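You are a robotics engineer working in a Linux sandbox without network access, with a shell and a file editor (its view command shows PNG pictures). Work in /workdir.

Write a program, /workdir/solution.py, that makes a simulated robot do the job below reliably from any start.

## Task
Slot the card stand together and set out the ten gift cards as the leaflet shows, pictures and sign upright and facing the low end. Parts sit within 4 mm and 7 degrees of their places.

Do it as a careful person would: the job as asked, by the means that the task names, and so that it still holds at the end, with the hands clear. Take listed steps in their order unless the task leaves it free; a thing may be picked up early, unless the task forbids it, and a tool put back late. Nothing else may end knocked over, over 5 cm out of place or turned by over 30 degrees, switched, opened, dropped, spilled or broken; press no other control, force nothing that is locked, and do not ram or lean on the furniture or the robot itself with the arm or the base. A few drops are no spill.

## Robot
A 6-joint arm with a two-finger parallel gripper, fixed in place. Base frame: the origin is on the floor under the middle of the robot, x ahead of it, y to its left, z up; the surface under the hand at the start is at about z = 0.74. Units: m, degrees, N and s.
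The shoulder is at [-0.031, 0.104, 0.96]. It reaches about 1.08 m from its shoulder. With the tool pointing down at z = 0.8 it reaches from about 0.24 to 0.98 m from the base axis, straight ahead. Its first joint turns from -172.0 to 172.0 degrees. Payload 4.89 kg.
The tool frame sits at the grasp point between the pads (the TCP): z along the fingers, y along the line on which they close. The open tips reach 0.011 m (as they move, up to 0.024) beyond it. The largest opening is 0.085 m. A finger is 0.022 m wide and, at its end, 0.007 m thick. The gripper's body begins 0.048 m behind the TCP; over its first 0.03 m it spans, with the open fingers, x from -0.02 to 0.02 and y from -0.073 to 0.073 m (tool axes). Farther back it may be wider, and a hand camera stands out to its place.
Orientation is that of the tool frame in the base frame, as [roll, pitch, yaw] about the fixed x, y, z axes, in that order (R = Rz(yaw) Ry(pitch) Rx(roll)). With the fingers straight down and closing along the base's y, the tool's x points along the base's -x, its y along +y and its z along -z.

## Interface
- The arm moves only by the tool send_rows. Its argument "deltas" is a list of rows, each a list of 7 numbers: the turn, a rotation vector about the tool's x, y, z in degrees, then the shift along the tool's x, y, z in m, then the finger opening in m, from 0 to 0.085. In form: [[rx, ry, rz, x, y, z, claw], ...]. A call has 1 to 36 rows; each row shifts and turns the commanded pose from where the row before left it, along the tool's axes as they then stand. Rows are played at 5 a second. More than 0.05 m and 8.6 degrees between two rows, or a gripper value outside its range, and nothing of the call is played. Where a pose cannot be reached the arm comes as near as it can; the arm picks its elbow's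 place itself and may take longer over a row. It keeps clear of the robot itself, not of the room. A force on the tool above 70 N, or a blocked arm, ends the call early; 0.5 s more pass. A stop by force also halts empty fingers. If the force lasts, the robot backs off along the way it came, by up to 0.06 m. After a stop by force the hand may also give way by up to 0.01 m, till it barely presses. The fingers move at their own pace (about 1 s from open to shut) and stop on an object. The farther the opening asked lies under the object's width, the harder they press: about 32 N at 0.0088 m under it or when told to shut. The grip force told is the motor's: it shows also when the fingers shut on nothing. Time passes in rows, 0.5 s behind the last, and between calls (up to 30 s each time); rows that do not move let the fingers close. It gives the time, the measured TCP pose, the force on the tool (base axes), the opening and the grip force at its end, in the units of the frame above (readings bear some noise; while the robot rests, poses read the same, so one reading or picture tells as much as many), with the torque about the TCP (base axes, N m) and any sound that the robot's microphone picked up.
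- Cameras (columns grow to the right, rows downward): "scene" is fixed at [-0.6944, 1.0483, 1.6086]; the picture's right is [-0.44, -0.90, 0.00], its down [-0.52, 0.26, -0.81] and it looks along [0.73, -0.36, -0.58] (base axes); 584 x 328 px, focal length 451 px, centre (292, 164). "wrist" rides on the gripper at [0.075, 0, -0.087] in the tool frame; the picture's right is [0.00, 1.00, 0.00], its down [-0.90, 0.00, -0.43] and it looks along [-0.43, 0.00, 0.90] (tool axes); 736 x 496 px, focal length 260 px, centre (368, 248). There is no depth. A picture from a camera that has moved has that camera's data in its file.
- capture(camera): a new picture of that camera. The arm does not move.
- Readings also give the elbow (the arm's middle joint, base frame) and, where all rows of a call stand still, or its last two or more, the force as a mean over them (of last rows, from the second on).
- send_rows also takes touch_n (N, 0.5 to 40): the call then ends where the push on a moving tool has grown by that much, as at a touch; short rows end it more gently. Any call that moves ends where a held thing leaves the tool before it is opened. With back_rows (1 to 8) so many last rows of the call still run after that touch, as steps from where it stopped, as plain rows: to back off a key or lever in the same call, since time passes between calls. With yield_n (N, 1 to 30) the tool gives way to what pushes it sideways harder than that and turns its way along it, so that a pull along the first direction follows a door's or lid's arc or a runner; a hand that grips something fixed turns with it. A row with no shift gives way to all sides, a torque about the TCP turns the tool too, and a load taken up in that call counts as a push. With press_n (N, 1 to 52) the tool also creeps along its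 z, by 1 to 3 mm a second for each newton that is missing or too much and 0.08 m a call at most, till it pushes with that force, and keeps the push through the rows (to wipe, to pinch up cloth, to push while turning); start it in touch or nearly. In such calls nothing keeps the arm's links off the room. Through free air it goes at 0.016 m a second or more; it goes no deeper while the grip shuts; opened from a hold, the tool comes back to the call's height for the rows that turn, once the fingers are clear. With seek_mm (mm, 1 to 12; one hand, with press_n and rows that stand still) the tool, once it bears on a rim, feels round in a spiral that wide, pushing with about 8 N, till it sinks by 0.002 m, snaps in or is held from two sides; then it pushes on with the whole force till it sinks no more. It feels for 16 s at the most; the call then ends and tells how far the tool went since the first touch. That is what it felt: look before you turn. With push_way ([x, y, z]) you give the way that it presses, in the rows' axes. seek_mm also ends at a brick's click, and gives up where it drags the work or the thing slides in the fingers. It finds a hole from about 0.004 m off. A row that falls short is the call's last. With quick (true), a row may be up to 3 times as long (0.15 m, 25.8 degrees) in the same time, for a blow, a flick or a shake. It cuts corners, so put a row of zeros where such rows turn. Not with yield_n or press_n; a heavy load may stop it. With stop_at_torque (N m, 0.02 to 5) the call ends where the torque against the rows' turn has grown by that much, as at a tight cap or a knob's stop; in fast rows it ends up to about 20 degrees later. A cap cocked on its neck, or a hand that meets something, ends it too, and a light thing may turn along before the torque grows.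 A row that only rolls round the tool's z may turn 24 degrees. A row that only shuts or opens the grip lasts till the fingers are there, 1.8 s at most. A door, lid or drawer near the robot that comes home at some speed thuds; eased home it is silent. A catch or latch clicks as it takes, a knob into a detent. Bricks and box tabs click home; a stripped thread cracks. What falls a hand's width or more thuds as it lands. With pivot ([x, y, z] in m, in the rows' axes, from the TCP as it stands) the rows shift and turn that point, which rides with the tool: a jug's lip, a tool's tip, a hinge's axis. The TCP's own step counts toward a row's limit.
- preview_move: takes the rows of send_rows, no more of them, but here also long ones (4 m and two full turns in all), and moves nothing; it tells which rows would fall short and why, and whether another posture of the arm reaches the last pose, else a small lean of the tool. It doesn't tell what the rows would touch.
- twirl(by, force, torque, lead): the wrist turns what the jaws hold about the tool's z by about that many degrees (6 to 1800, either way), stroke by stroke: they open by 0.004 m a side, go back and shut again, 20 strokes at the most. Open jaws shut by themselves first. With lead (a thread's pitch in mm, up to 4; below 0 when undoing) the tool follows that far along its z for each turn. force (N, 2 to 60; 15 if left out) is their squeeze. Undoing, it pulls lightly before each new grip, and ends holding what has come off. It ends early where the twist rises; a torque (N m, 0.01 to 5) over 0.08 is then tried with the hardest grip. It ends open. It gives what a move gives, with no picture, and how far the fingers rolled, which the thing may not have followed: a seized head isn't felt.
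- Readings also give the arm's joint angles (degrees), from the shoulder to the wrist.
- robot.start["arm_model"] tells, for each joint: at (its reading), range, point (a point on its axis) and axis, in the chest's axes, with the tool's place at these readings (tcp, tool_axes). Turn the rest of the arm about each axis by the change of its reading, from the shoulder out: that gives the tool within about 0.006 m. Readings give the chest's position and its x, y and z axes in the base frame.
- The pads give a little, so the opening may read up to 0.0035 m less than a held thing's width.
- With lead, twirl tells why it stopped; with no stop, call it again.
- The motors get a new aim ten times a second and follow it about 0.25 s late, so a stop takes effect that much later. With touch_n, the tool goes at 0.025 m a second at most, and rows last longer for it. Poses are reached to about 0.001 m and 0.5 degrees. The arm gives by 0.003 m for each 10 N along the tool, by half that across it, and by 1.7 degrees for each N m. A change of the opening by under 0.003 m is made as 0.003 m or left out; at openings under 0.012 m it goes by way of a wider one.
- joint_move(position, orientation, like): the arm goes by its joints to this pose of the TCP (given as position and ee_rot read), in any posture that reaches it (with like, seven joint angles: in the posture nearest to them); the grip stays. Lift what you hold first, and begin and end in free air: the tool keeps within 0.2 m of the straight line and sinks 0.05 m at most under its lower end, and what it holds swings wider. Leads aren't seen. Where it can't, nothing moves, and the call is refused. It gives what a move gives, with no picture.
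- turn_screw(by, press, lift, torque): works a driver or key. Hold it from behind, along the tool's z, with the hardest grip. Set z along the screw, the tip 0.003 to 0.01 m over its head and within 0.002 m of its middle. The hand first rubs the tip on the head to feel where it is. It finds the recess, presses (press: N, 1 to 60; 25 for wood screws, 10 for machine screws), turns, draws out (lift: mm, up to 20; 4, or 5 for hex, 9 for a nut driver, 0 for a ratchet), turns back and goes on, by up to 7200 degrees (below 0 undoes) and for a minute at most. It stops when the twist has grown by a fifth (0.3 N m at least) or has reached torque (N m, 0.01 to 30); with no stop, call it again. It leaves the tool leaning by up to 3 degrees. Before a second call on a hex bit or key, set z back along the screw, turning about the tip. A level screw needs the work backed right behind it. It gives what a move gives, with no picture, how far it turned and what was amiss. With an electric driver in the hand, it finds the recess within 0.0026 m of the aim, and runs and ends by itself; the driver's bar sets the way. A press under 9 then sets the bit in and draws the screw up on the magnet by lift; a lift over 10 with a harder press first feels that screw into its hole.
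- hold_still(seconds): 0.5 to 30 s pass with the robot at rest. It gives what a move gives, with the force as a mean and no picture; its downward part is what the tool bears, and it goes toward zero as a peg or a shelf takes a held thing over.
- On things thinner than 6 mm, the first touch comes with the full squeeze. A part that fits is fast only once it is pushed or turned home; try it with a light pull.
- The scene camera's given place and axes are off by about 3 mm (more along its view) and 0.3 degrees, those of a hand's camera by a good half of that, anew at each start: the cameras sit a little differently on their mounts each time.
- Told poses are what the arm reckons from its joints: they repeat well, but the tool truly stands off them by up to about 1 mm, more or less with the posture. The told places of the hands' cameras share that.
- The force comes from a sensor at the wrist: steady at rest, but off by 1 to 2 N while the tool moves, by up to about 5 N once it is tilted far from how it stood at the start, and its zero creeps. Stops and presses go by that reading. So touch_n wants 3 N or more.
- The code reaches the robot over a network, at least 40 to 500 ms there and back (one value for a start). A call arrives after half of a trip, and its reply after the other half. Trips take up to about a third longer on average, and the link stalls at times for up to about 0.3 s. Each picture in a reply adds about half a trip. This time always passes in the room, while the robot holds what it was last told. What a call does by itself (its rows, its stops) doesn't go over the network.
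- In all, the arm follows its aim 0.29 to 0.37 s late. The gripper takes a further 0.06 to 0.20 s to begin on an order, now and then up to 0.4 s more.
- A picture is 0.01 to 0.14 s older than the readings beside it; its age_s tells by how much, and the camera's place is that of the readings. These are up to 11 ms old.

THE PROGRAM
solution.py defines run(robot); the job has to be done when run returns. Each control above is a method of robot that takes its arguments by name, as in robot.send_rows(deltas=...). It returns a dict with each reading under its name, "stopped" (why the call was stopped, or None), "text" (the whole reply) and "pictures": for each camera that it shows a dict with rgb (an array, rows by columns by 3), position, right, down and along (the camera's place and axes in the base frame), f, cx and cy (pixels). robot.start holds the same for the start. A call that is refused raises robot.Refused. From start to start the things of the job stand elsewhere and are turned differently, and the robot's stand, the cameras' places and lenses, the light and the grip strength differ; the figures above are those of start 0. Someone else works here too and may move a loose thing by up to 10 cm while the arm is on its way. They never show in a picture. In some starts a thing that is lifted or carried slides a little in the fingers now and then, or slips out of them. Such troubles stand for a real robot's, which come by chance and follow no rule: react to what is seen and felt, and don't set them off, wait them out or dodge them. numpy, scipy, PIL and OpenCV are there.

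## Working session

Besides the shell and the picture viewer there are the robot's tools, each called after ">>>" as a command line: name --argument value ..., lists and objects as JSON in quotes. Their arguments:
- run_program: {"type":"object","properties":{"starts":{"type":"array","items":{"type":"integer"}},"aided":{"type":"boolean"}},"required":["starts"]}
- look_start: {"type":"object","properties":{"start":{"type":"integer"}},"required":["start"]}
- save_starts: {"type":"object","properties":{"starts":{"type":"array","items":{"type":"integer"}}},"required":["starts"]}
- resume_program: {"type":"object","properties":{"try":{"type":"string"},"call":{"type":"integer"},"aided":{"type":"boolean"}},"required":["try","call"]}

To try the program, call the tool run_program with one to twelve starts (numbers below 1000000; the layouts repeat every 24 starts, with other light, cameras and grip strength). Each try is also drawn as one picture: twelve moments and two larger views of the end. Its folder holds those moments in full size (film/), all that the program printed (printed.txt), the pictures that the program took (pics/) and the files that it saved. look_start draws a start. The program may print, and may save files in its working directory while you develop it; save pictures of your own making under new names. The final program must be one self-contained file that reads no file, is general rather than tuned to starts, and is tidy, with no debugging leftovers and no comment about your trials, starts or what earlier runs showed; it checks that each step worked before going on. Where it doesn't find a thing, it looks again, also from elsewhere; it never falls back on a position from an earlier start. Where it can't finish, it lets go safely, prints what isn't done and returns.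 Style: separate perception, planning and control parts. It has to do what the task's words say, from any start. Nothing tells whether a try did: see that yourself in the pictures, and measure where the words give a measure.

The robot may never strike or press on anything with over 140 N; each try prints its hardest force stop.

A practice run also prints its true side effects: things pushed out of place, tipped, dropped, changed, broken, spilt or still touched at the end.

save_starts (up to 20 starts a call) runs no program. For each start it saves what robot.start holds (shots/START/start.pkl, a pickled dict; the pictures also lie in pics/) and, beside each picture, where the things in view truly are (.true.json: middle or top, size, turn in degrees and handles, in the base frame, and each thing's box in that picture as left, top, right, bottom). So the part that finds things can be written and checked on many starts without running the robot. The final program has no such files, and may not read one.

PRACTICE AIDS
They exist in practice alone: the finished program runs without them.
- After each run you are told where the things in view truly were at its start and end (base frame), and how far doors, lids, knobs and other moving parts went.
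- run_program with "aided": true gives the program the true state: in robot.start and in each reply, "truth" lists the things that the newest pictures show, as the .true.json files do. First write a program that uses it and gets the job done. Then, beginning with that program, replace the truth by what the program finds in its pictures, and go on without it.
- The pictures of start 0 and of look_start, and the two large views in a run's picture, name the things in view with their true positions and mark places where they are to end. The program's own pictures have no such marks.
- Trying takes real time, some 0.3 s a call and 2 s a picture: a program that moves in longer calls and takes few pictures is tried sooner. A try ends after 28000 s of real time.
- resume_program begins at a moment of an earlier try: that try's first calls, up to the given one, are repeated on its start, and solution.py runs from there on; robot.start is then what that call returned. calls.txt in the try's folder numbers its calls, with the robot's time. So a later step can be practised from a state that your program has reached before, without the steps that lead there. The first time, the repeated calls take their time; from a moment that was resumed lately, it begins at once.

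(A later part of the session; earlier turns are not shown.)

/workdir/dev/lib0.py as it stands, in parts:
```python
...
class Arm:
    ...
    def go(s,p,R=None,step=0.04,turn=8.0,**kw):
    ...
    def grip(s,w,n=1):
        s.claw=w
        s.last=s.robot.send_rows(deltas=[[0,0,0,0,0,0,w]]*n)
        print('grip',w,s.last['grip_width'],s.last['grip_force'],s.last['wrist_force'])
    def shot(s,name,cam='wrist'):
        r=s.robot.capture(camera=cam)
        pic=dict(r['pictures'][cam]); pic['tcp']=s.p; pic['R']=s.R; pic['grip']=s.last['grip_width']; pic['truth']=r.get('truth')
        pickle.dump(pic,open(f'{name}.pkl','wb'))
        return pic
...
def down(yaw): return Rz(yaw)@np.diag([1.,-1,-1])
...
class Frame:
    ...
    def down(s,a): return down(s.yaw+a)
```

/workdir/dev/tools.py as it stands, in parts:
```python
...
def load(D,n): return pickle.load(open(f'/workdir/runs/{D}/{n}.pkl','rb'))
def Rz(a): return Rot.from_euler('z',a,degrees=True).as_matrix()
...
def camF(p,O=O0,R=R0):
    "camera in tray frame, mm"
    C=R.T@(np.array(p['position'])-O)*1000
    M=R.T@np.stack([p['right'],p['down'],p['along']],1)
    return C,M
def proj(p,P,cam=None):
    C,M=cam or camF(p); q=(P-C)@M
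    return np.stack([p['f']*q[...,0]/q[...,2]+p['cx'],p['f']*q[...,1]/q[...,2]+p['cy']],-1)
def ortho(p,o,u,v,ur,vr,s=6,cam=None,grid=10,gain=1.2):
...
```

View /workdir/view/a.png

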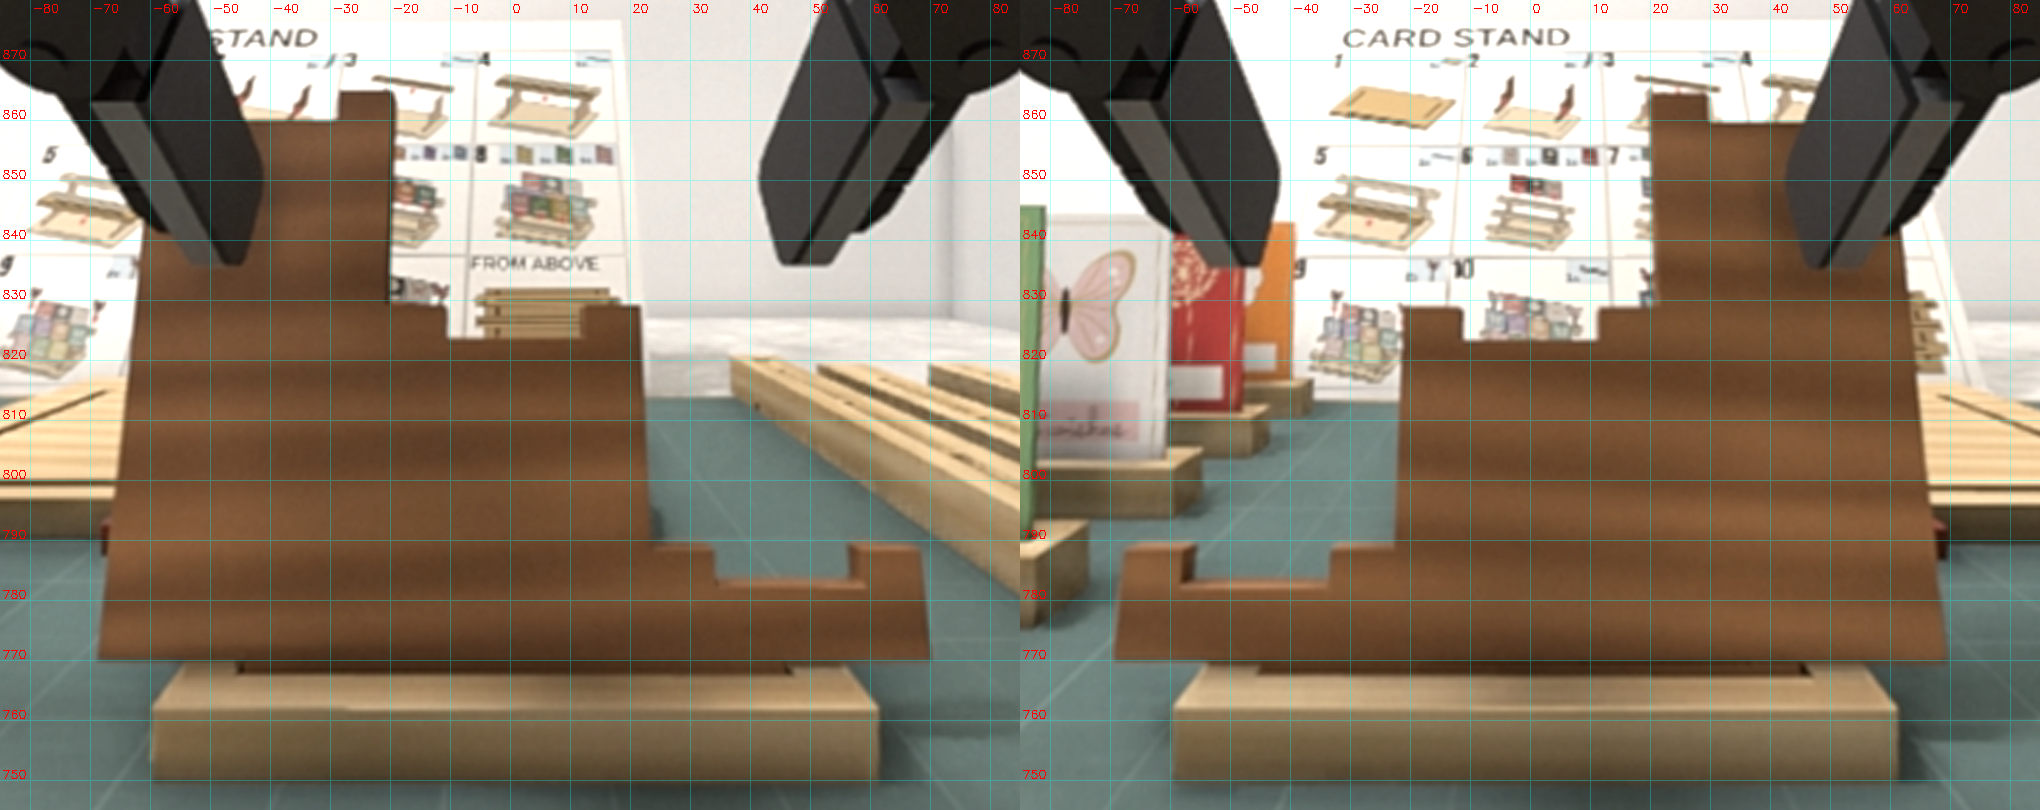

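View /workdir/view/b.png

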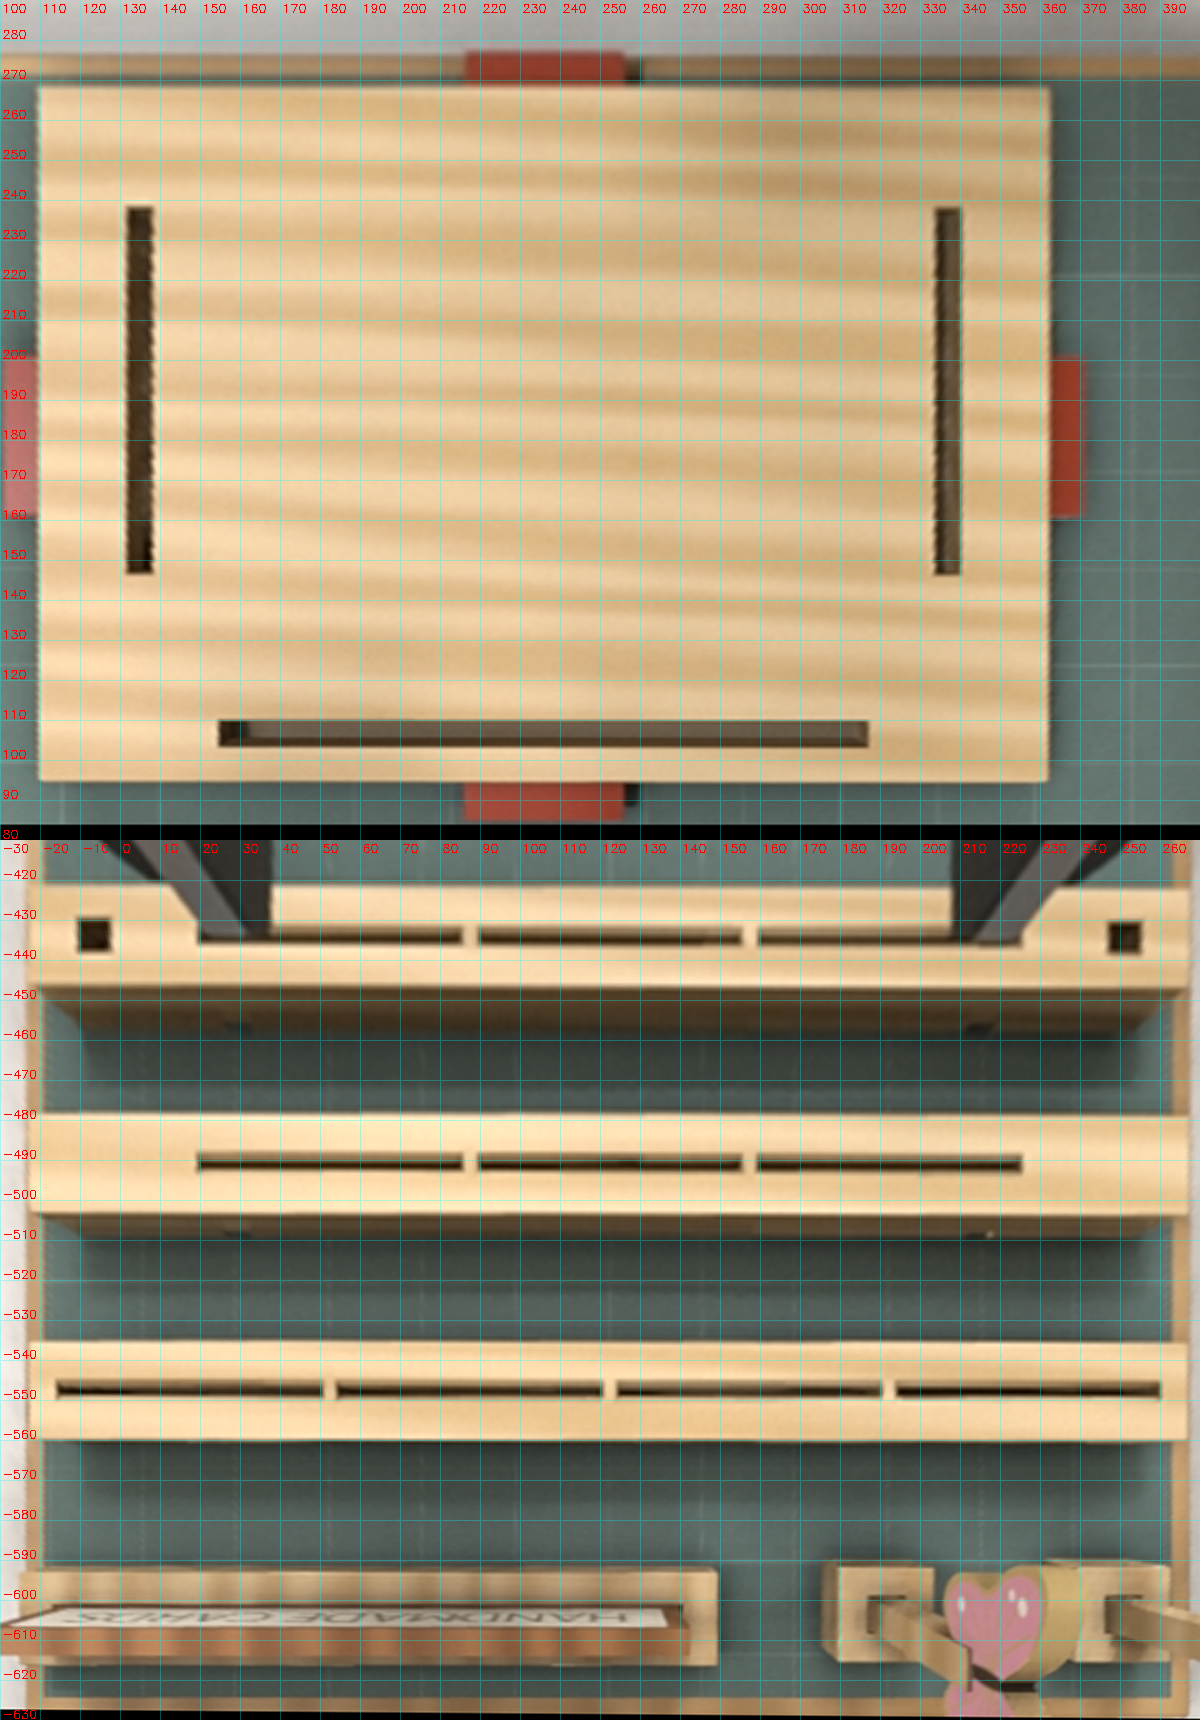

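```bash
cd /workdir/dev; cat > ba.py <<'E'
from tools import *
from scipy.optimize import least_squares
from scipy.ndimage import map_coordinates, gaussian_filter1d
def rect(cx,cy,z,lx,ly):
    c=[(cx-lx/2,cy-ly/2,z),(cx+lx/2,cy-ly/2,z),(cx+lx/2,cy+ly/2,z),(cx-lx/2,cy+ly/2,z)]
    return [(c[i],c[(i+1)%4]) for i in range(4)]
def occluded(C,P,boxes):
    out=np.zeros(len(P),bool)
    d=P-C
    for lo,hi in boxes:
        lo=np.array(lo)+0.15;hi=np.array(hi)-0.15
        with np.errstate(divide='ignore',invalid='ignore'):
            t0=(lo-C)/d;t1=(hi-C)/d
        a=np.minimum(t0,t1).max(1);b=np.maximum(t0,t1).min(1)
        out|=(a<b)&(a<1)&(b>0)
    return out
def camE(p,e):
    C,M=camF(p); return C+M@e[:3], M@Rot.from_rotvec(np.radians(e[3:6])).as_matrix()
def gmask():
    m=np.zeros((496,736),np.uint8)
    L=np.array([(0,480),(85,375),(125,365),(180,365),(205,325),(245,283),(280,283),(282,345),(250,400),(250,440),(298,420),(368,420),(368,496),(0,496)])
    cv2.fillPoly(m,[L],1); L[:,0]=736-L[:,0]; cv2.fillPoly(m,[L],1); return m
GM=gmask()
def measure(p,cam,A,B,boxes,rng,pol,step=7):
    "returns (edge idx, t, pixel, normal)"
    a=proj(p,A,cam);b=proj(p,B,cam); C,M=cam
    I=[];T=[]
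    for i in range(len(A)):
        if ((A[i]-C)@M)[2]<20 or ((B[i]-C)@M)[2]<20: continue
        L=np.linalg.norm(a[i]-b[i])
        if L<5: continue
        n=max(1,int((L-5)/step)); m=2.5/L
        I+=[i]*n;T+=list(m+(1-2*m)*(np.arange(n)+.5)/n)
    if not I: return None
    I=np.array(I);T=np.array(T);P=A[I]+(B[I]-A[I])*T[:,None];q=proj(p,P,cam)
    ok=(q[:,0]>8)&(q[:,0]<728)&(q[:,1]>8)&(q[:,1]<488)&~occluded(C,P,boxes)
    ok[ok]&=GM[q[ok,1].astype(int),q[ok,0].astype(int)]==0
    I,T,q=I[ok],T[ok],q[ok]
    if not len(I): return None
    t=b[I]-a[I];t/=np.linalg.norm(t,axis=1)[:,None];n=np.stack([t[:,1],-t[:,0]],1)
    s=np.arange(-rng-2,rng+2.01,.25)
    X=q[:,None,None]+n[:,None,None]*s[None,:,None,None]+t[:,None,None]*np.array([-1,0,1.])[None,None,:,None]-.5
    im=p['rgb'].astype(np.float32)
    pr=np.stack([map_coordinates(im[...,c],[X[...,1],X[...,0]],order=1,mode='nearest').mean(2) for c in range(3)],-1)
    g=gaussian_filter1d(pr,2.5,axis=1,order=1)*4
    G=np.linalg.norm(g,axis=2)
    sg=pol[I][:,None]; G=np.where((sg==0)|(sg*g[...,0]>0),G,0)
    pk=(G[:,1:-1]>=G[:,:-2])&(G[:,1:-1]>G[:,2:])&(np.abs(s[1:-1])<=rng)
    sc=np.where(pk,G[:,1:-1]*np.exp(-.5*(s[1:-1]/rng)**2),0);k=sc.argmax(1)+1;r=np.arange(len(k))
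    den=G[r,k-1]-2*G[r,k]+G[r,k+1];off=s[k]+.125*(G[r,k-1]-G[r,k+1])/np.where(den<0,den,-1)
    ok=sc.max(1)>8
    return I[ok],T[ok],(q+n*off[:,None])[ok],n[ok]
def adjust(views,model,x0,free,e0,free_e=True,rngs=(6,4,2.5,2),viewfree=0):
    x=dict(x0);e=np.array(e0,float);nv=len(views);dv=np.zeros((nv,3))
    def cam(p,e,d): C,M=camE(p,e); return C+d,M
    for rng in rngs:
        A,B,pol,boxes=model(x)
        ms=[measure(p,cam(p,e,dv[i]),A,B,boxes,rng,pol) for i,p in enumerate(views)]
        def un(v):
            y=dict(x);y.update(zip(free,v));k=len(free)
            return y,(v[k:k+6] if free_e else e),(v[k+6:].reshape(nv,3) if viewfree else dv)
        def res(v,parts=False):
            y,ee,d=un(v);A,B,_,_=model(y);out=[]
            for i,(p,m) in enumerate(zip(views,ms)):
                if m is None: out.append(np.zeros(0)); continue
                I,T,q,n=m;out.append(((proj(p,A[I]+(B[I]-A[I])*T[:,None],cam(p,ee,d[i]))-q)*n).sum(1))
            if parts: return out
            return np.concatenate(out+[(v[:len(free)]-[x0[k] for k in free])*0.01,(v[len(free):len(free)+6]-e0)*0.01]+([d.ravel()*viewfree] if viewfree else []))
        v0=np.r_[[x[k] for k in free],e,dv.ravel() if viewfree else []]
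        r=least_squares(res,v0,loss='cauchy',f_scale=rng/5,diff_step=None,x_scale='jac',max_nfev=12)
        x,e,dv=un(r.x)
    parts=res(r.x,True)
    print('median|r| per view',[round(float(np.median(np.abs(a))),2) if len(a) else None for a in parts])
    print({k:round(float(x[k]),2) for k in free});print('e',np.round(e,3))
    if viewfree: print(np.round(dv,2).tolist())
    return x,e,dv
def draw(p,cam,A,B,s=2,boxes=None,crop=None):
    im=cv2.convertScaleAbs(cv2.resize(p['rgb'][...,::-1],None,fx=s,fy=s,interpolation=cv2.INTER_CUBIC),alpha=1.15)
    for a,b in zip(A,B):
        n=int(np.linalg.norm(a-b)*1.0)+3;P=a+(b-a)*np.linspace(0,1,n)[:,None]
        P=P[((P-cam[0])@cam[1])[:,2]>10]
        if boxes is not None and len(P): P=P[~occluded(cam[0],P,boxes)]
        for u,v in proj(p,P,cam)*s:
            if 0<=u<im.shape[1] and 0<=v<im.shape[0]: im[int(v),int(u)]=(255,0,255)
    if crop: im=im[crop[1]*s:crop[3]*s,crop[0]*s:crop[2]*s]
    return im
def pack(E,boxes):
    return np.array([e[0][0] for e in E],float),np.array([e[0][1] for e in E],float),np.array([e[1] for e in E]),boxes
E
cat > fit1.py <<'E'
from ba import *
def model(x):
    E=[];g=x.get
    def add(r,pol): E.extend((e,pol) for e in r)
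    # polarity: n points to the outside/inside consistently for a face seen from above
    add(rect(g('bx'),g('by'),g('bz'),g('bl'),g('bw')),1)
    for s in(-1,1): add(rect(g('bx')+s*g('sx'),g('by')+g('sy'),g('bz'),g('sw'),g('sl')),-1)
    add(rect(g('bx'),g('by')+g('gy'),g('bz'),g('gl'),g('gw')),-1)
    boxes=[((g('bx')-125,g('by')-86,755),(g('bx')+125,g('by')+86,g('bz')))]
    for k,n in(('r1',3),('r2',3),('r3',4)):
        add(rect(g(k),g('ry'),g('rz'),g('rw'),g('rl')),1)
        for i in range(n): add(rect(g(k),g('ry')+(i-(n-1)/2)*g('cp'),g('rz'),g('cw'),g('cl')),-1)
    for s in(-1,1): add(rect(g('r1'),g('ry')+s*g('kx'),g('rz'),g('kw'),g('kl')),-1)
    boxes+=[((77,13,760),(393,20,869))]
    A,B,pol,boxes=pack(E,boxes)
    R=Rz(g('yaw'));c=np.array([300,120,0])
    return (A-c)@R.T+c,(B-c)@R.T+c,pol,boxes
x0=dict(bx=235,by=181,bz=767,bl=250,bw=172,sx=100,sy=11,sw=6.5,sl=91,gy=-74,gl=161,gw=6.5,r1=435,r2=491,r3=547,ry=122,rz=775,rw=24,rl=286,cp=69,cw=4,cl=66,kx=127,kw=8,kl=8,yaw=0)
if __name__=='__main__':
    D='005_start0'
    V=[load(D,f'v{i:02d}') for i in range(18)]
    p=V[3];A,B,pol,bx=model(x0);m=measure(p,camE(p,np.zeros(6)),A,B,bx,4,pol);m2=measure(p,camE(p,np.zeros(6)),A,B,bx,4,-pol);print(len(m[0]),len(m2[0]))
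    sg=1 if len(m[0])>len(m2[0]) else -1
    def mod(x):
        A,B,pol,b=model(x);return A,B,pol*sg,b
    x,e,dv=adjust(V,mod,x0,[k for k in x0 if k!='rz'],np.zeros(6))
    x,e,dv=adjust(V,mod,x,[k for k in x0 if k!='rz'],e,rngs=(2,),viewfree=1)
E
time python3 fit1.py
```

```text
557 131
median|r| per view [0.19, 0.31, 0.17, 0.21, 0.23, 0.2, 0.36, 0.31, 0.13, 0.22, 0.24, 0.22, 0.2, 0.17, 0.17, 0.2, 0.23, 0.15]
{'bx': 235.63, 'by': 181.21, 'bz': 766.76, 'bl': 250.29, 'bw': 172.14, 'sx': 100.04, 'sy': 10.98, 'sw': 6.49, 'sl': 90.97, 'gy': -73.93, 'gl': 161.07, 'gw': 7.04, 'r1': 435.86, 'r2': 491.82, 'r3': 547.58, 'ry': 122.33, 'rw': 24.36, 'rl': 285.97, 'cp': 69.0, 'cw': 2.63, 'cl': 65.69, 'kx': 127.02, 'kw': 8.33, 'kl': 8.34, 'yaw': -0.05}
e [ 0.362 -0.365  2.315  0.127 -0.049 -0.057]
median|r| per view [0.22, 0.19, 0.09, 0.1, 0.12, 0.11, 0.13, 0.08, 0.06, 0.15, 0.16, 0.17, 0.24, 0.1, 0.18, 0.18, 0.19, 0.2]
{'bx': 235.61, 'by': 181.18, 'bz': 766.99, 'bl': 250.28, 'bw': 172.03, 'sx': 100.04, 'sy': 10.97, 'sw': 6.53, 'sl': 90.89, 'gy': -73.94, 'gl': 160.92, 'gw': 6.91, 'r1': 435.79, 'r2': 491.82, 'r3': 547.64, 'ry': 122.17, 'rw': 24.4, 'rl': 286.3, 'cp': 69.01, 'cw': 2.56, 'cl': 65.69, 'kx': 127.15, 'kw': 8.28, 'kl': 8.29, 'yaw': -0.05}
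e [ 0.287 -0.299  2.137  0.134 -0.02  -0.049]
[[0.19, 0.26, 0.09], [-0.1, 0.33, 0.09], [0.01, 0.09, -0.06], [-0.1, -0.04, -0.05], [0.13, -0.13, 0.18], [-0.11, -0.18, -0.16], [0.01, 0.09, 0.28], [0.32, -0.18, -0.03], [-0.15, -0.02, -0.26], [-0.08, 0.08, -0.11], [-0.2, -0.03, -0.1], [0.18, 0.16, 0.16], [0.06, -0.02, 0.27], [0.02, -0.14, -0.11], [-0.0, 0.01, 0.03], [0.05, -0.04, -0.01], [-0.05, 0.1, -0.32], [-0.06, -0.2, 0.11]]
real	0m6.309s
user	0m9.395s
sys	0m0.305s
```

```bash
cd /workdir/dev; python3 -c "
from ba import *
D='005_start0'; e=np.array([0.287,-0.299,2.137,0.134,-0.02,-0.049])
def O(n,*a,**k):
    p=load(D,n); return ortho(p,*a,cam=camE(p,e),**k)
r1=np.hstack([O('v12',(491.8,0,775),(1,0,0),(0,1,0),(-15,15),(10,60),15,grid=0),O('v12',(435.8,0,775),(1,0,0),(0,1,0),(-15,15),(-20,30),15,grid=0),O('v17',(491.8,0,775),(1,0,0),(0,1,0),(-15,15),(10,60),15,grid=0),O('v05',(335.6,0,767),(1,0,0),(0,1,0),(-15,15),(135,185),15,grid=0)])
r2=np.hstack([O('v05',(423.8,122.2,0),(0,1,0),(0,0,1),(70,150),(745,780),11.25,gain=2.2),O('v13',(423.8+0,122.2,0),(0,1,0),(0,0,1),(70,150),(745,780),11.25,gain=2.2)])
r3=np.hstack([O('v27',(445.8,145.2,0),(0,1,0),(0,0,1),(-150,-70),(745,780),11.25,gain=2.2),O('v17',(535.6,122.2,0),(0,1,0),(0,0,1),(-150,-70),(745,780),11.25,gain=2.2)])
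cv2.imwrite('../view/a.png',np.vstack([r1,r2[:,:1800],r3[:,:1800]]))
"
```

```text
(no output)
```

View /workdir/view/a.png

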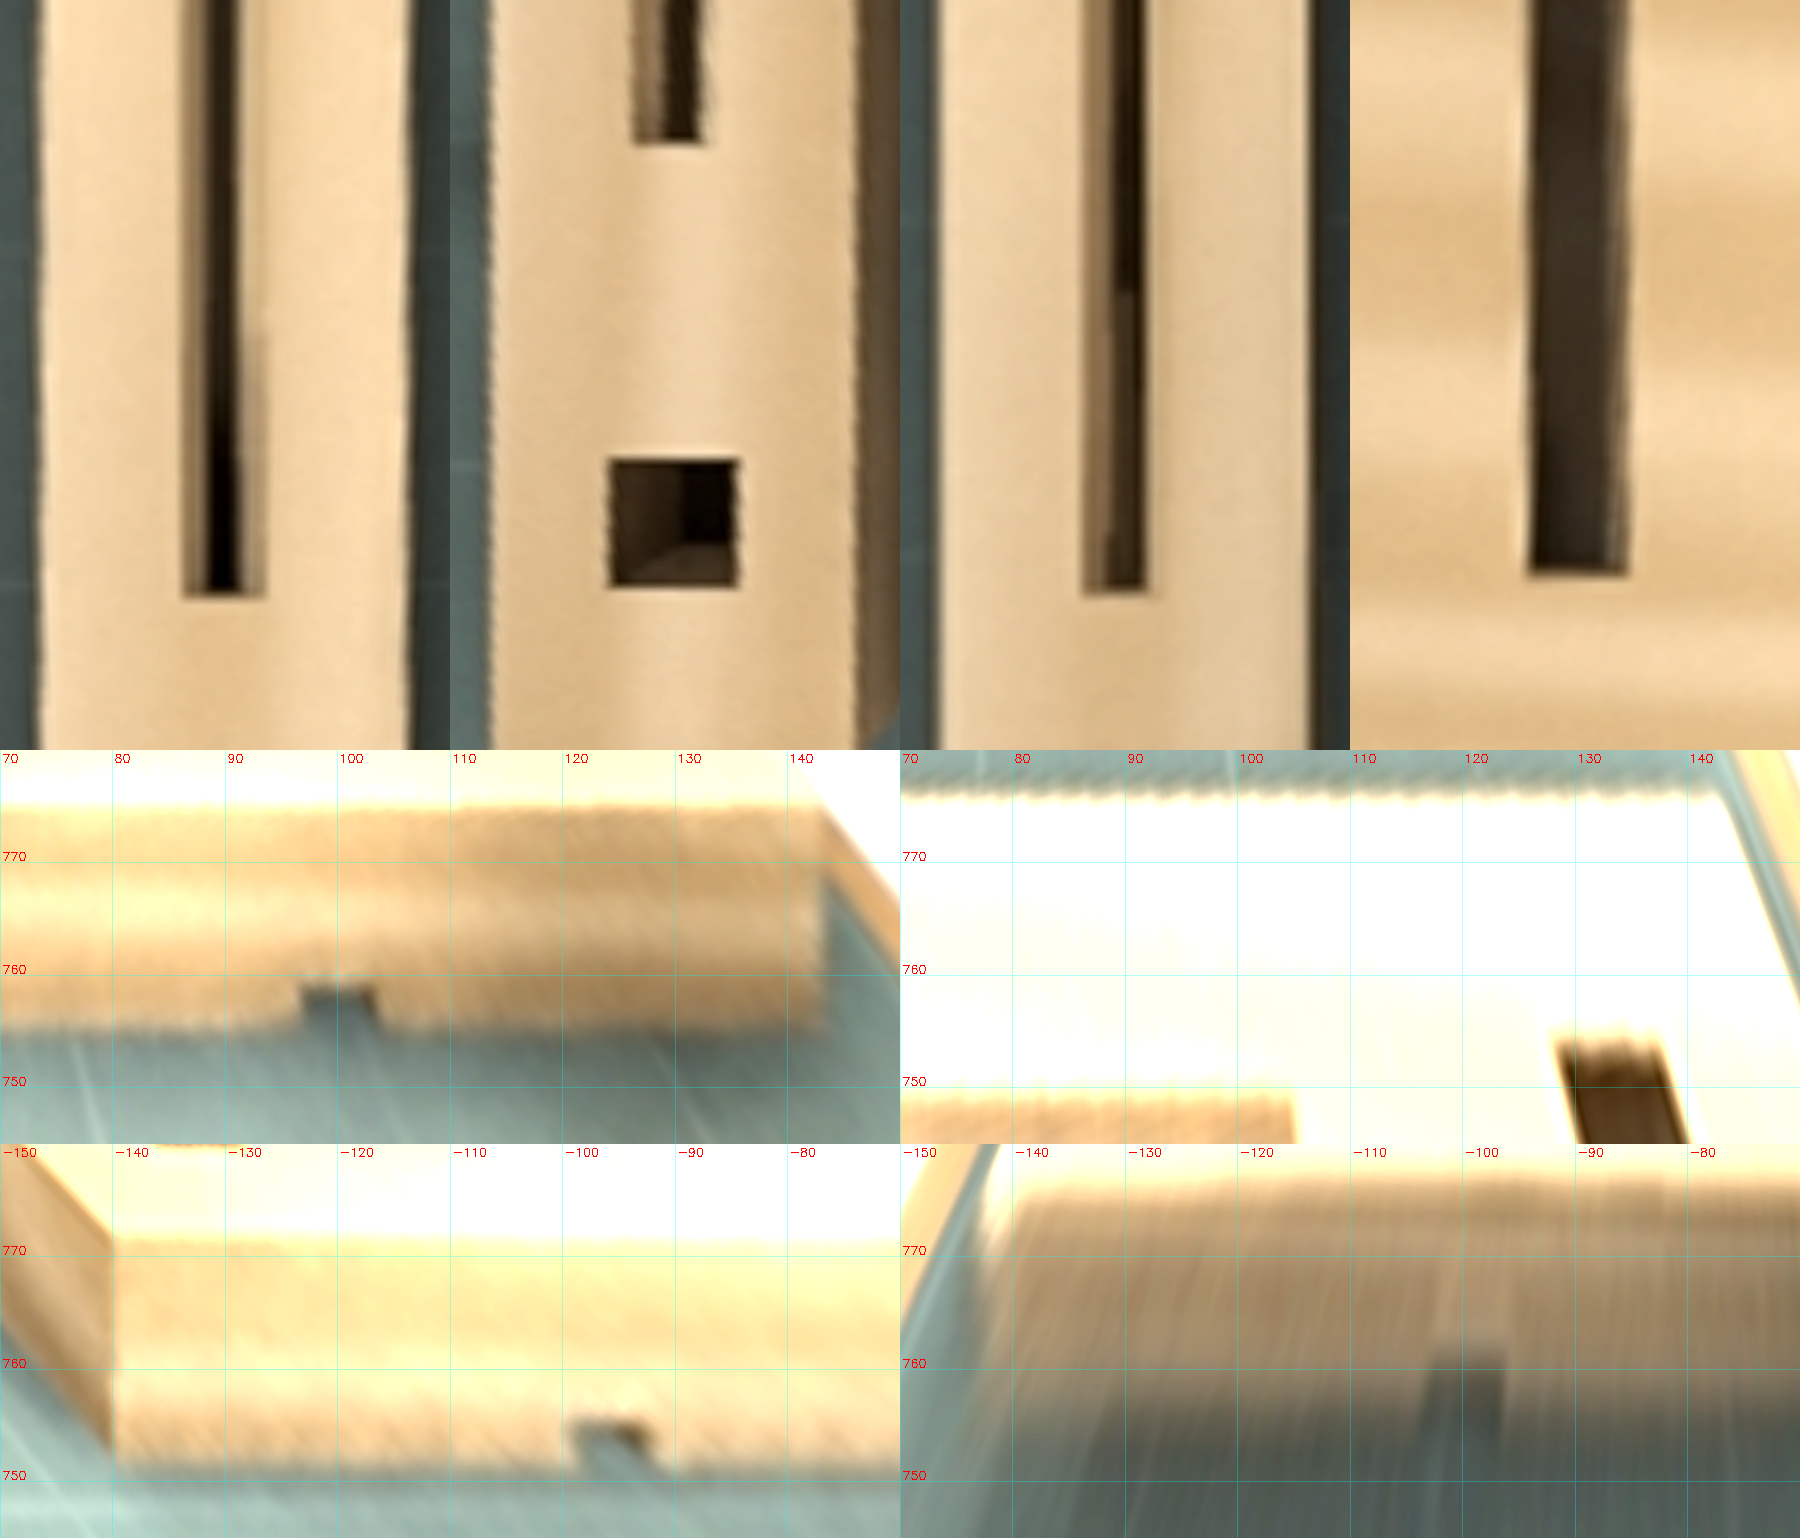

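```bash
cd /workdir/dev; cat > fit2.py <<'E'
from ba import *
e=np.array([0.287,-0.299,2.137,0.134,-0.02,-0.049])
def side_poly(g):
    # u: + toward the high end, v: above shoulder
    L=g('L');s=g('s');n=g('n');d=g('d');h1,h2,h3=g('h1'),g('h2'),g('h3');c=g('c');t=g('t')
    P=[(-t,-10),(t,-10),(t,0),(L,0),(L,h3),(c+n,h3),(c+n,h3-d),(c-n,h3-d),(c-n,h3),(s,h3),(s,h2),(n,h2),(n,h2-d),(-n,h2-d),(-n,h2),(-s,h2),(-s,h1),(-c+n,h1),(-c+n,h1-d),(-c-n,h1-d),(-c-n,h1),(-L,h1),(-L,0),(-t,0)]
    return np.array(P)
def inside(poly,uv):
    return np.array([cv2.pointPolygonTest(poly.astype(np.float32),(float(a),float(b)),False)>0 for a,b in uv])
def model(x):
    g=x.get;E=[];P=side_poly(g)
    for k,sg in(('a',1),('b',-1)):
        R=Rot.from_euler('x',-g(k+'t'),degrees=True).as_matrix()
        Q=np.c_[sg*P[:,0],np.full(len(P),-3.),P[:,1]]@R.T+[g(k+'x'),g(k+'y'),g('z')]
        for i in range(3-1,len(P)-1): E.append(((Q[i],Q[i+1]),0))
    return pack(E,[])
x0=dict(L=70,s=23,n=12.5,d=6,h1=20,h2=61,h3=100,c=46.5,t=45,ax=147.5,ay=18,at=10,bx=323.5,by=18,bt=10,z=769)
D='005_start0'
V=[load(D,f'v{i:02d}') for i in (28,29,27,30,31)]
x,e,dv=adjust(V,model,x0,[k for k in x0 if k not in('t','L')],e,free_e=False,rngs=(6,4,3,2,2))
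A,B,_,_=model(x)
cv2.imwrite('../view/a.png',np.vstack([draw(p,camE(p,e),A,B,3,crop=(130,90,730,390)) for p in V[:2]]))
E
python3 fit2.py
```

```text
median|r| per view [0.52, 0.39, 1.03, 0.52, 0.27]
{'s': 23.27, 'n': 12.4, 'd': 6.08, 'h1': 17.8, 'h2': 59.89, 'h3': 101.96, 'c': 47.06, 'ax': 146.63, 'ay': 18.46, 'at': 12.2, 'bx': 323.67, 'by': 18.51, 'bt': 12.25, 'z': 767.58}
e [ 0.287 -0.299  2.137  0.134 -0.02  -0.049]
```

View /workdir/view/a.png

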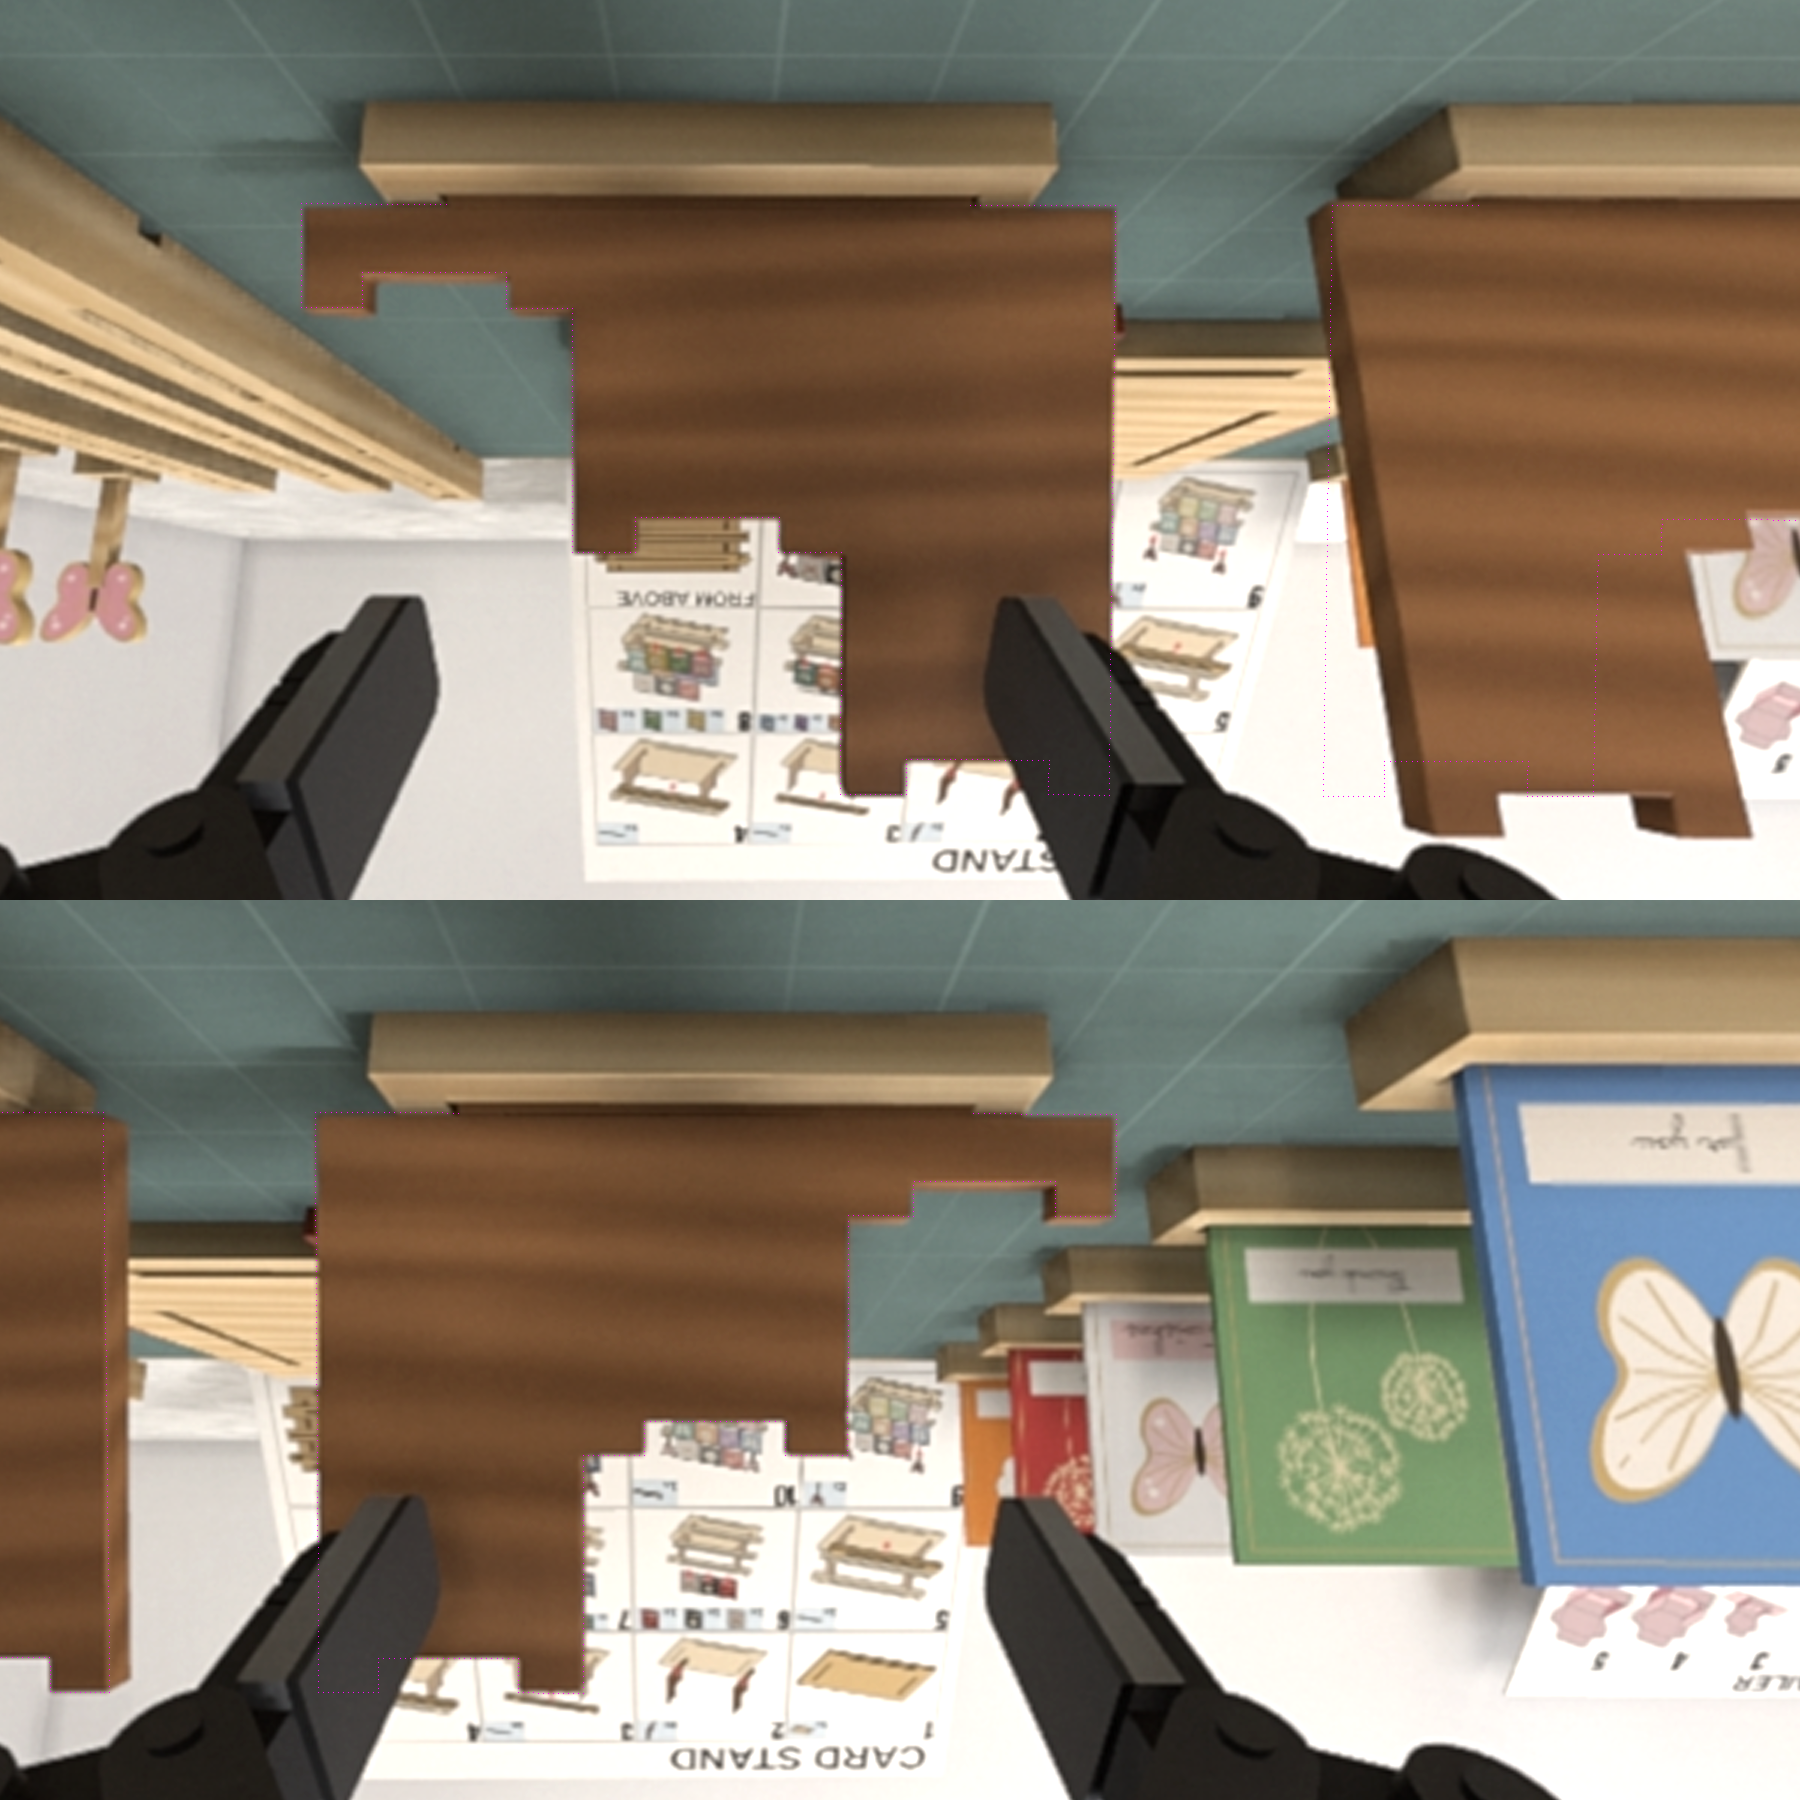

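```bash
cd /workdir; cat dev/lib0.py > solution.py; cat >> solution.py <<'E'
def run(robot):
    a=Arm(robot); F=Frame((0.07,0.656),-45)
    sc=robot.start['pictures']['scene']
    # positioning test
    a.go(F.p(240,190,920),F.down(-90))
    def rd(tag,r):
        print(tag,(F.R.T@(np.array(r['position'])-F.o)*1000).round(2),r['ee_rot'],r['wrist_force'],r['torque'],r['clock'])
    rd('arr',a.last)
    for i in range(3): rd('zero',robot.send_rows(deltas=[[0,0,0,0,0,0,0.085]]))
    for d in (0.0003,0.0003,0.0003,-0.0003,-0.0003,-0.0003,0.001,-0.001,0.01,-0.01): rd(f'y{d}',robot.send_rows(deltas=[[0,0,0,0,d,0,0.085]]))
    for d in (0.0003,0.0003,-0.0003,-0.0003,0.01,-0.01): rd(f'x{d}',robot.send_rows(deltas=[[0,0,0,d,0,0,0.085]]))
    for d in (0.1,0.1,0.1,-0.1,-0.1,-0.1,5,-5): rd(f'rz{d}',robot.send_rows(deltas=[[0,0,d,0,0,0,0.085]]))
    a.last=robot.send_rows(deltas=[[0,0,0,0,0,0,0.085]])
    a.go(F.p(240,100,1100),F.down(-90))
    P=sc['position']+sc['along']*0.33+sc['down']*0.03
    z=sc['down']; x=sc['along']; y=np.cross(z,x)
    R=np.stack([x,y,z],1)
    u,s,vt=np.linalg.svd(R);R=u@vt
    a.go(P,R)
    for w in (0.085,0.04,0.024,0.012,0.0):
        a.grip(w,6); a.shot(f'gy{int(w*1000)}','scene'); a.shot(f'gw{int(w*1000)}')
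    a.go(P,R@Rz(-90)); a.grip(0.0,2); a.shot('gx0','scene')
E
```

```text
(no output)
```

>>> run_program --starts '[6]' --aided true

```text
start 6: the program ran to its end; ended at 56 s after 49 calls; force stops 0; side effects: none; picture: runs/006_start6/film.png
truly, at the start (base frame, m): stepped side middle [0.185, 0.564, 0.814], turned -135.0 degrees; stepped side middle [0.31, 0.44, 0.814], turned 45.0 degrees; three slot rail middle [0.503, 0.395, 0.765], turned 45.0 degrees; four slot rail middle [0.542, 0.356, 0.765], turned 45.0 degrees; socket rail middle [0.463, 0.435, 0.765], turned 45.0 degrees; pink gift card middle [0.131, 0.859, 0.802], turned -45.0 degrees; green gift card middle [0.114, 0.7, 0.802], turned -45.0 degrees; yellow gift card middle [0.174, 0.903, 0.802], turned -45.0 degrees; blue gift card middle [0.07, 0.656, 0.802], turned -45.0 degrees; purple gift card middle [0.087, 0.815, 0.802], turned -45.0 degrees; orange gift card middle [0.245, 0.832, 0.802], turned -45.0 degrees; teal gift card middle [-0.001, 0.727, 0.802], turned -45.0 degrees; red gift card middle [0.201, 0.788, 0.802], turned -45.0 degrees; black gift card middle [0.043, 0.771, 0.802], turned -45.0 degrees; white gift card middle [0.157, 0.744, 0.802], turned -45.0 degrees; stand sign middle [0.54, 0.271, 0.775], turned -135.0 degrees
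truly, at the end (base frame, m): stepped side middle [0.185, 0.564, 0.814], turned -135.0 degrees; stepped side middle [0.31, 0.44, 0.814], turned 45.0 degrees; three slot rail middle [0.503, 0.395, 0.765], turned 45.0 degrees; four slot rail middle [0.542, 0.356, 0.765], turned 45.0 degrees; socket rail middle [0.463, 0.435, 0.765], turned 45.0 degrees; pink gift card middle [0.131, 0.859, 0.802], turned -45.0 degrees; green gift card middle [0.114, 0.7, 0.802], turned -45.0 degrees; yellow gift card middle [0.174, 0.903, 0.802], turned -45.0 degrees; blue gift card middle [0.07, 0.656, 0.802], turned -45.0 degrees; purple gift card middle [0.087, 0.815, 0.802], turned -45.0 degrees; orange gift card middle [0.245, 0.832, 0.802], turned -45.0 degrees; teal gift card middle [-0.001, 0.727, 0.802], turned -45.0 degrees; red gift card middle [0.201, 0.788, 0.802], turned -45.0 degrees; black gift card middle [0.043, 0.771, 0.802], turned -45.0 degrees; white gift card middle [0.157, 0.744, 0.802], turned -45.0 degrees; stand sign middle [0.54, 0.271, 0.775], turned -135.0 degrees
9.4
y-0.0003 [239.21 190.14 919.7 ] [-179.9, 0.0, -134.9] [-0.7, -0.3, 0.5] [0.03, -0.1, 0.01] 10.4
y-0.0003 [239.14 190.07 919.7 ] [-179.9, 0.0, -134.9] [-0.6, -0.4, 0.6] [0.04, -0.08, 0.01] 11.4
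y0.001 [239.21 190.14 919.7 ] [-179.9, 0.0, -134.9] [-0.6, -0.5, 0.6] [0.05, -0.08, 0.02] 12.5
y-0.001 [239.14 190.07 919.7 ] [-179.9, 0.0, -134.9] [-0.5, -0.5, 0.6] [0.06, -0.06, 0.02] 13.5
y0.01 [229.81 189.79 919.9 ] [-179.9, 0.0, -134.9] [0.0, -0.1, -0.1] [0.02, 0.01, 0.02] 14.6
y-0.01 [239.64 190.14 919.9 ] [-180.0, 0.0, -134.9] [-0.5, -0.3, -0.2] [0.03, -0.06, 0.0] 15.6
x0.0003 [239.64 190.14 919.7 ] [-179.9, 0.0, -134.9] [-0.5, -0.2, 0.0] [0.01, -0.06, 0.0] 16.6
x0.0003 [239.64 190.14 919.7 ] [-179.9, 0.0, -134.9] [-0.5, -0.3, -0.2] [0.03, -0.05, 0.0] 17.6
x-0.0003 [239.64 190.14 919.7 ] [-179.9, 0.0, -134.9] [-0.6, -0.4, -0.1] [0.03, -0.07, 0.0] 18.6
x-0.0003 [239.64 190.14 919.7 ] [-179.9, 0.0, -134.9] [-0.5, -0.4, -0.3] [0.04, -0.05, 0.0] 19.7
x0.01 [239.78 179.96 919.5 ] [-179.9, 0.0, -134.9] [-0.1, 0.3, 0.0] [-0.03, 0.02, 0.02] 20.7
x-0.01 [240.35 189.72 919.9 ] [-179.9, -0.1, -134.9] [-0.4, -0.5, 0.3] [0.05, -0.05, 0.0] 21.7
rz0.1 [240.13 189.79 919.9 ] [-179.9, 0.0, -134.9] [-0.4, -0.4, 0.2] [0.03, -0.03, 0.01] 22.7
rz0.1 [240.13 189.79 919.9 ] [-179.9, 0.0, -134.9] [-0.4, -0.4, 0.2] [0.04, -0.05, 0.0] 23.7
rz0.1 [240.13 189.79 919.9 ] [-179.9, 0.0, -135.4] [-0.3, -0.3, 0.2] [0.02, -0.03, 0.01] 24.7
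rz-0.1 [240.13 189.79 919.9 ] [-179.9, 0.0, -135.4] [-0.5, -0.3, 0.2] [0.02, -0.05, 0.0] 25.8
rz-0.1 [240.13 189.79 919.9 ] [-179.9, 0.0, -135.4] [-0.5, -0.2, 0.2] [0.02, -0.05, 0.01] 26.9
rz-0.1 [240.13 189.79 919.9 ] [-179.9, 0.0, -134.9] [-0.6, -0.3, 0.1] [0.03, -0.07, 0.0] 27.9
rz5 [240.13 189.79 919.9 ] [-179.9, 0.0, -140.1] [-0.1, 0.1, 0.1] [-0.02, -0.01, -0.01] 28.9
rz-5 [240.13 189.79 919.9 ] [-179.9, 0.0, -135.2] [-0.4, 0.2, 0.5] [-0.05, -0.04, 0.0] 30.0
go err mm [ 0.4 -0.2 -0.5] deg [-0.3  0.  -0.3] j [53.0, 14.2, 0.0, 80.2, 94.5, 89.7, 7.7] t 33.0 F [-0.4, -0.3, -0.2]
go err mm [ 0.2  0.5 -0.1] deg [-0.02  0.13  0.1 ] j [85.8, 1.2, 0.0, 83.7, 73.4, 52.7, -108.4] t 37.7 F [-0.6, -0.5, -0.2]
grip 0.085 0.0853 0.1 [-0.7, -0.6, -0.4]
grip 0.04 0.0408 0.0 [-0.5, -0.6, -0.2]
grip 0.024 0.0235 0.1 [-0.7, -0.5, -0.4]
grip 0.012 0.0115 0.1 [-0.6, -0.5, -0.1]
grip 0.0 0.0 28.8 [-0.4, -0.5, -0.1]
go err mm [-1.1  0.8  0.1] deg [-0.17  0.07 22.84] j [86.0, 1.2, 0.0, 83.6, 73.6, 52.8, -175.5] t 54.2 F [0.3, -0.5, -0.5]
grip 0.0 0.0 29.0 [0.2, -0.5, -0.5]
```

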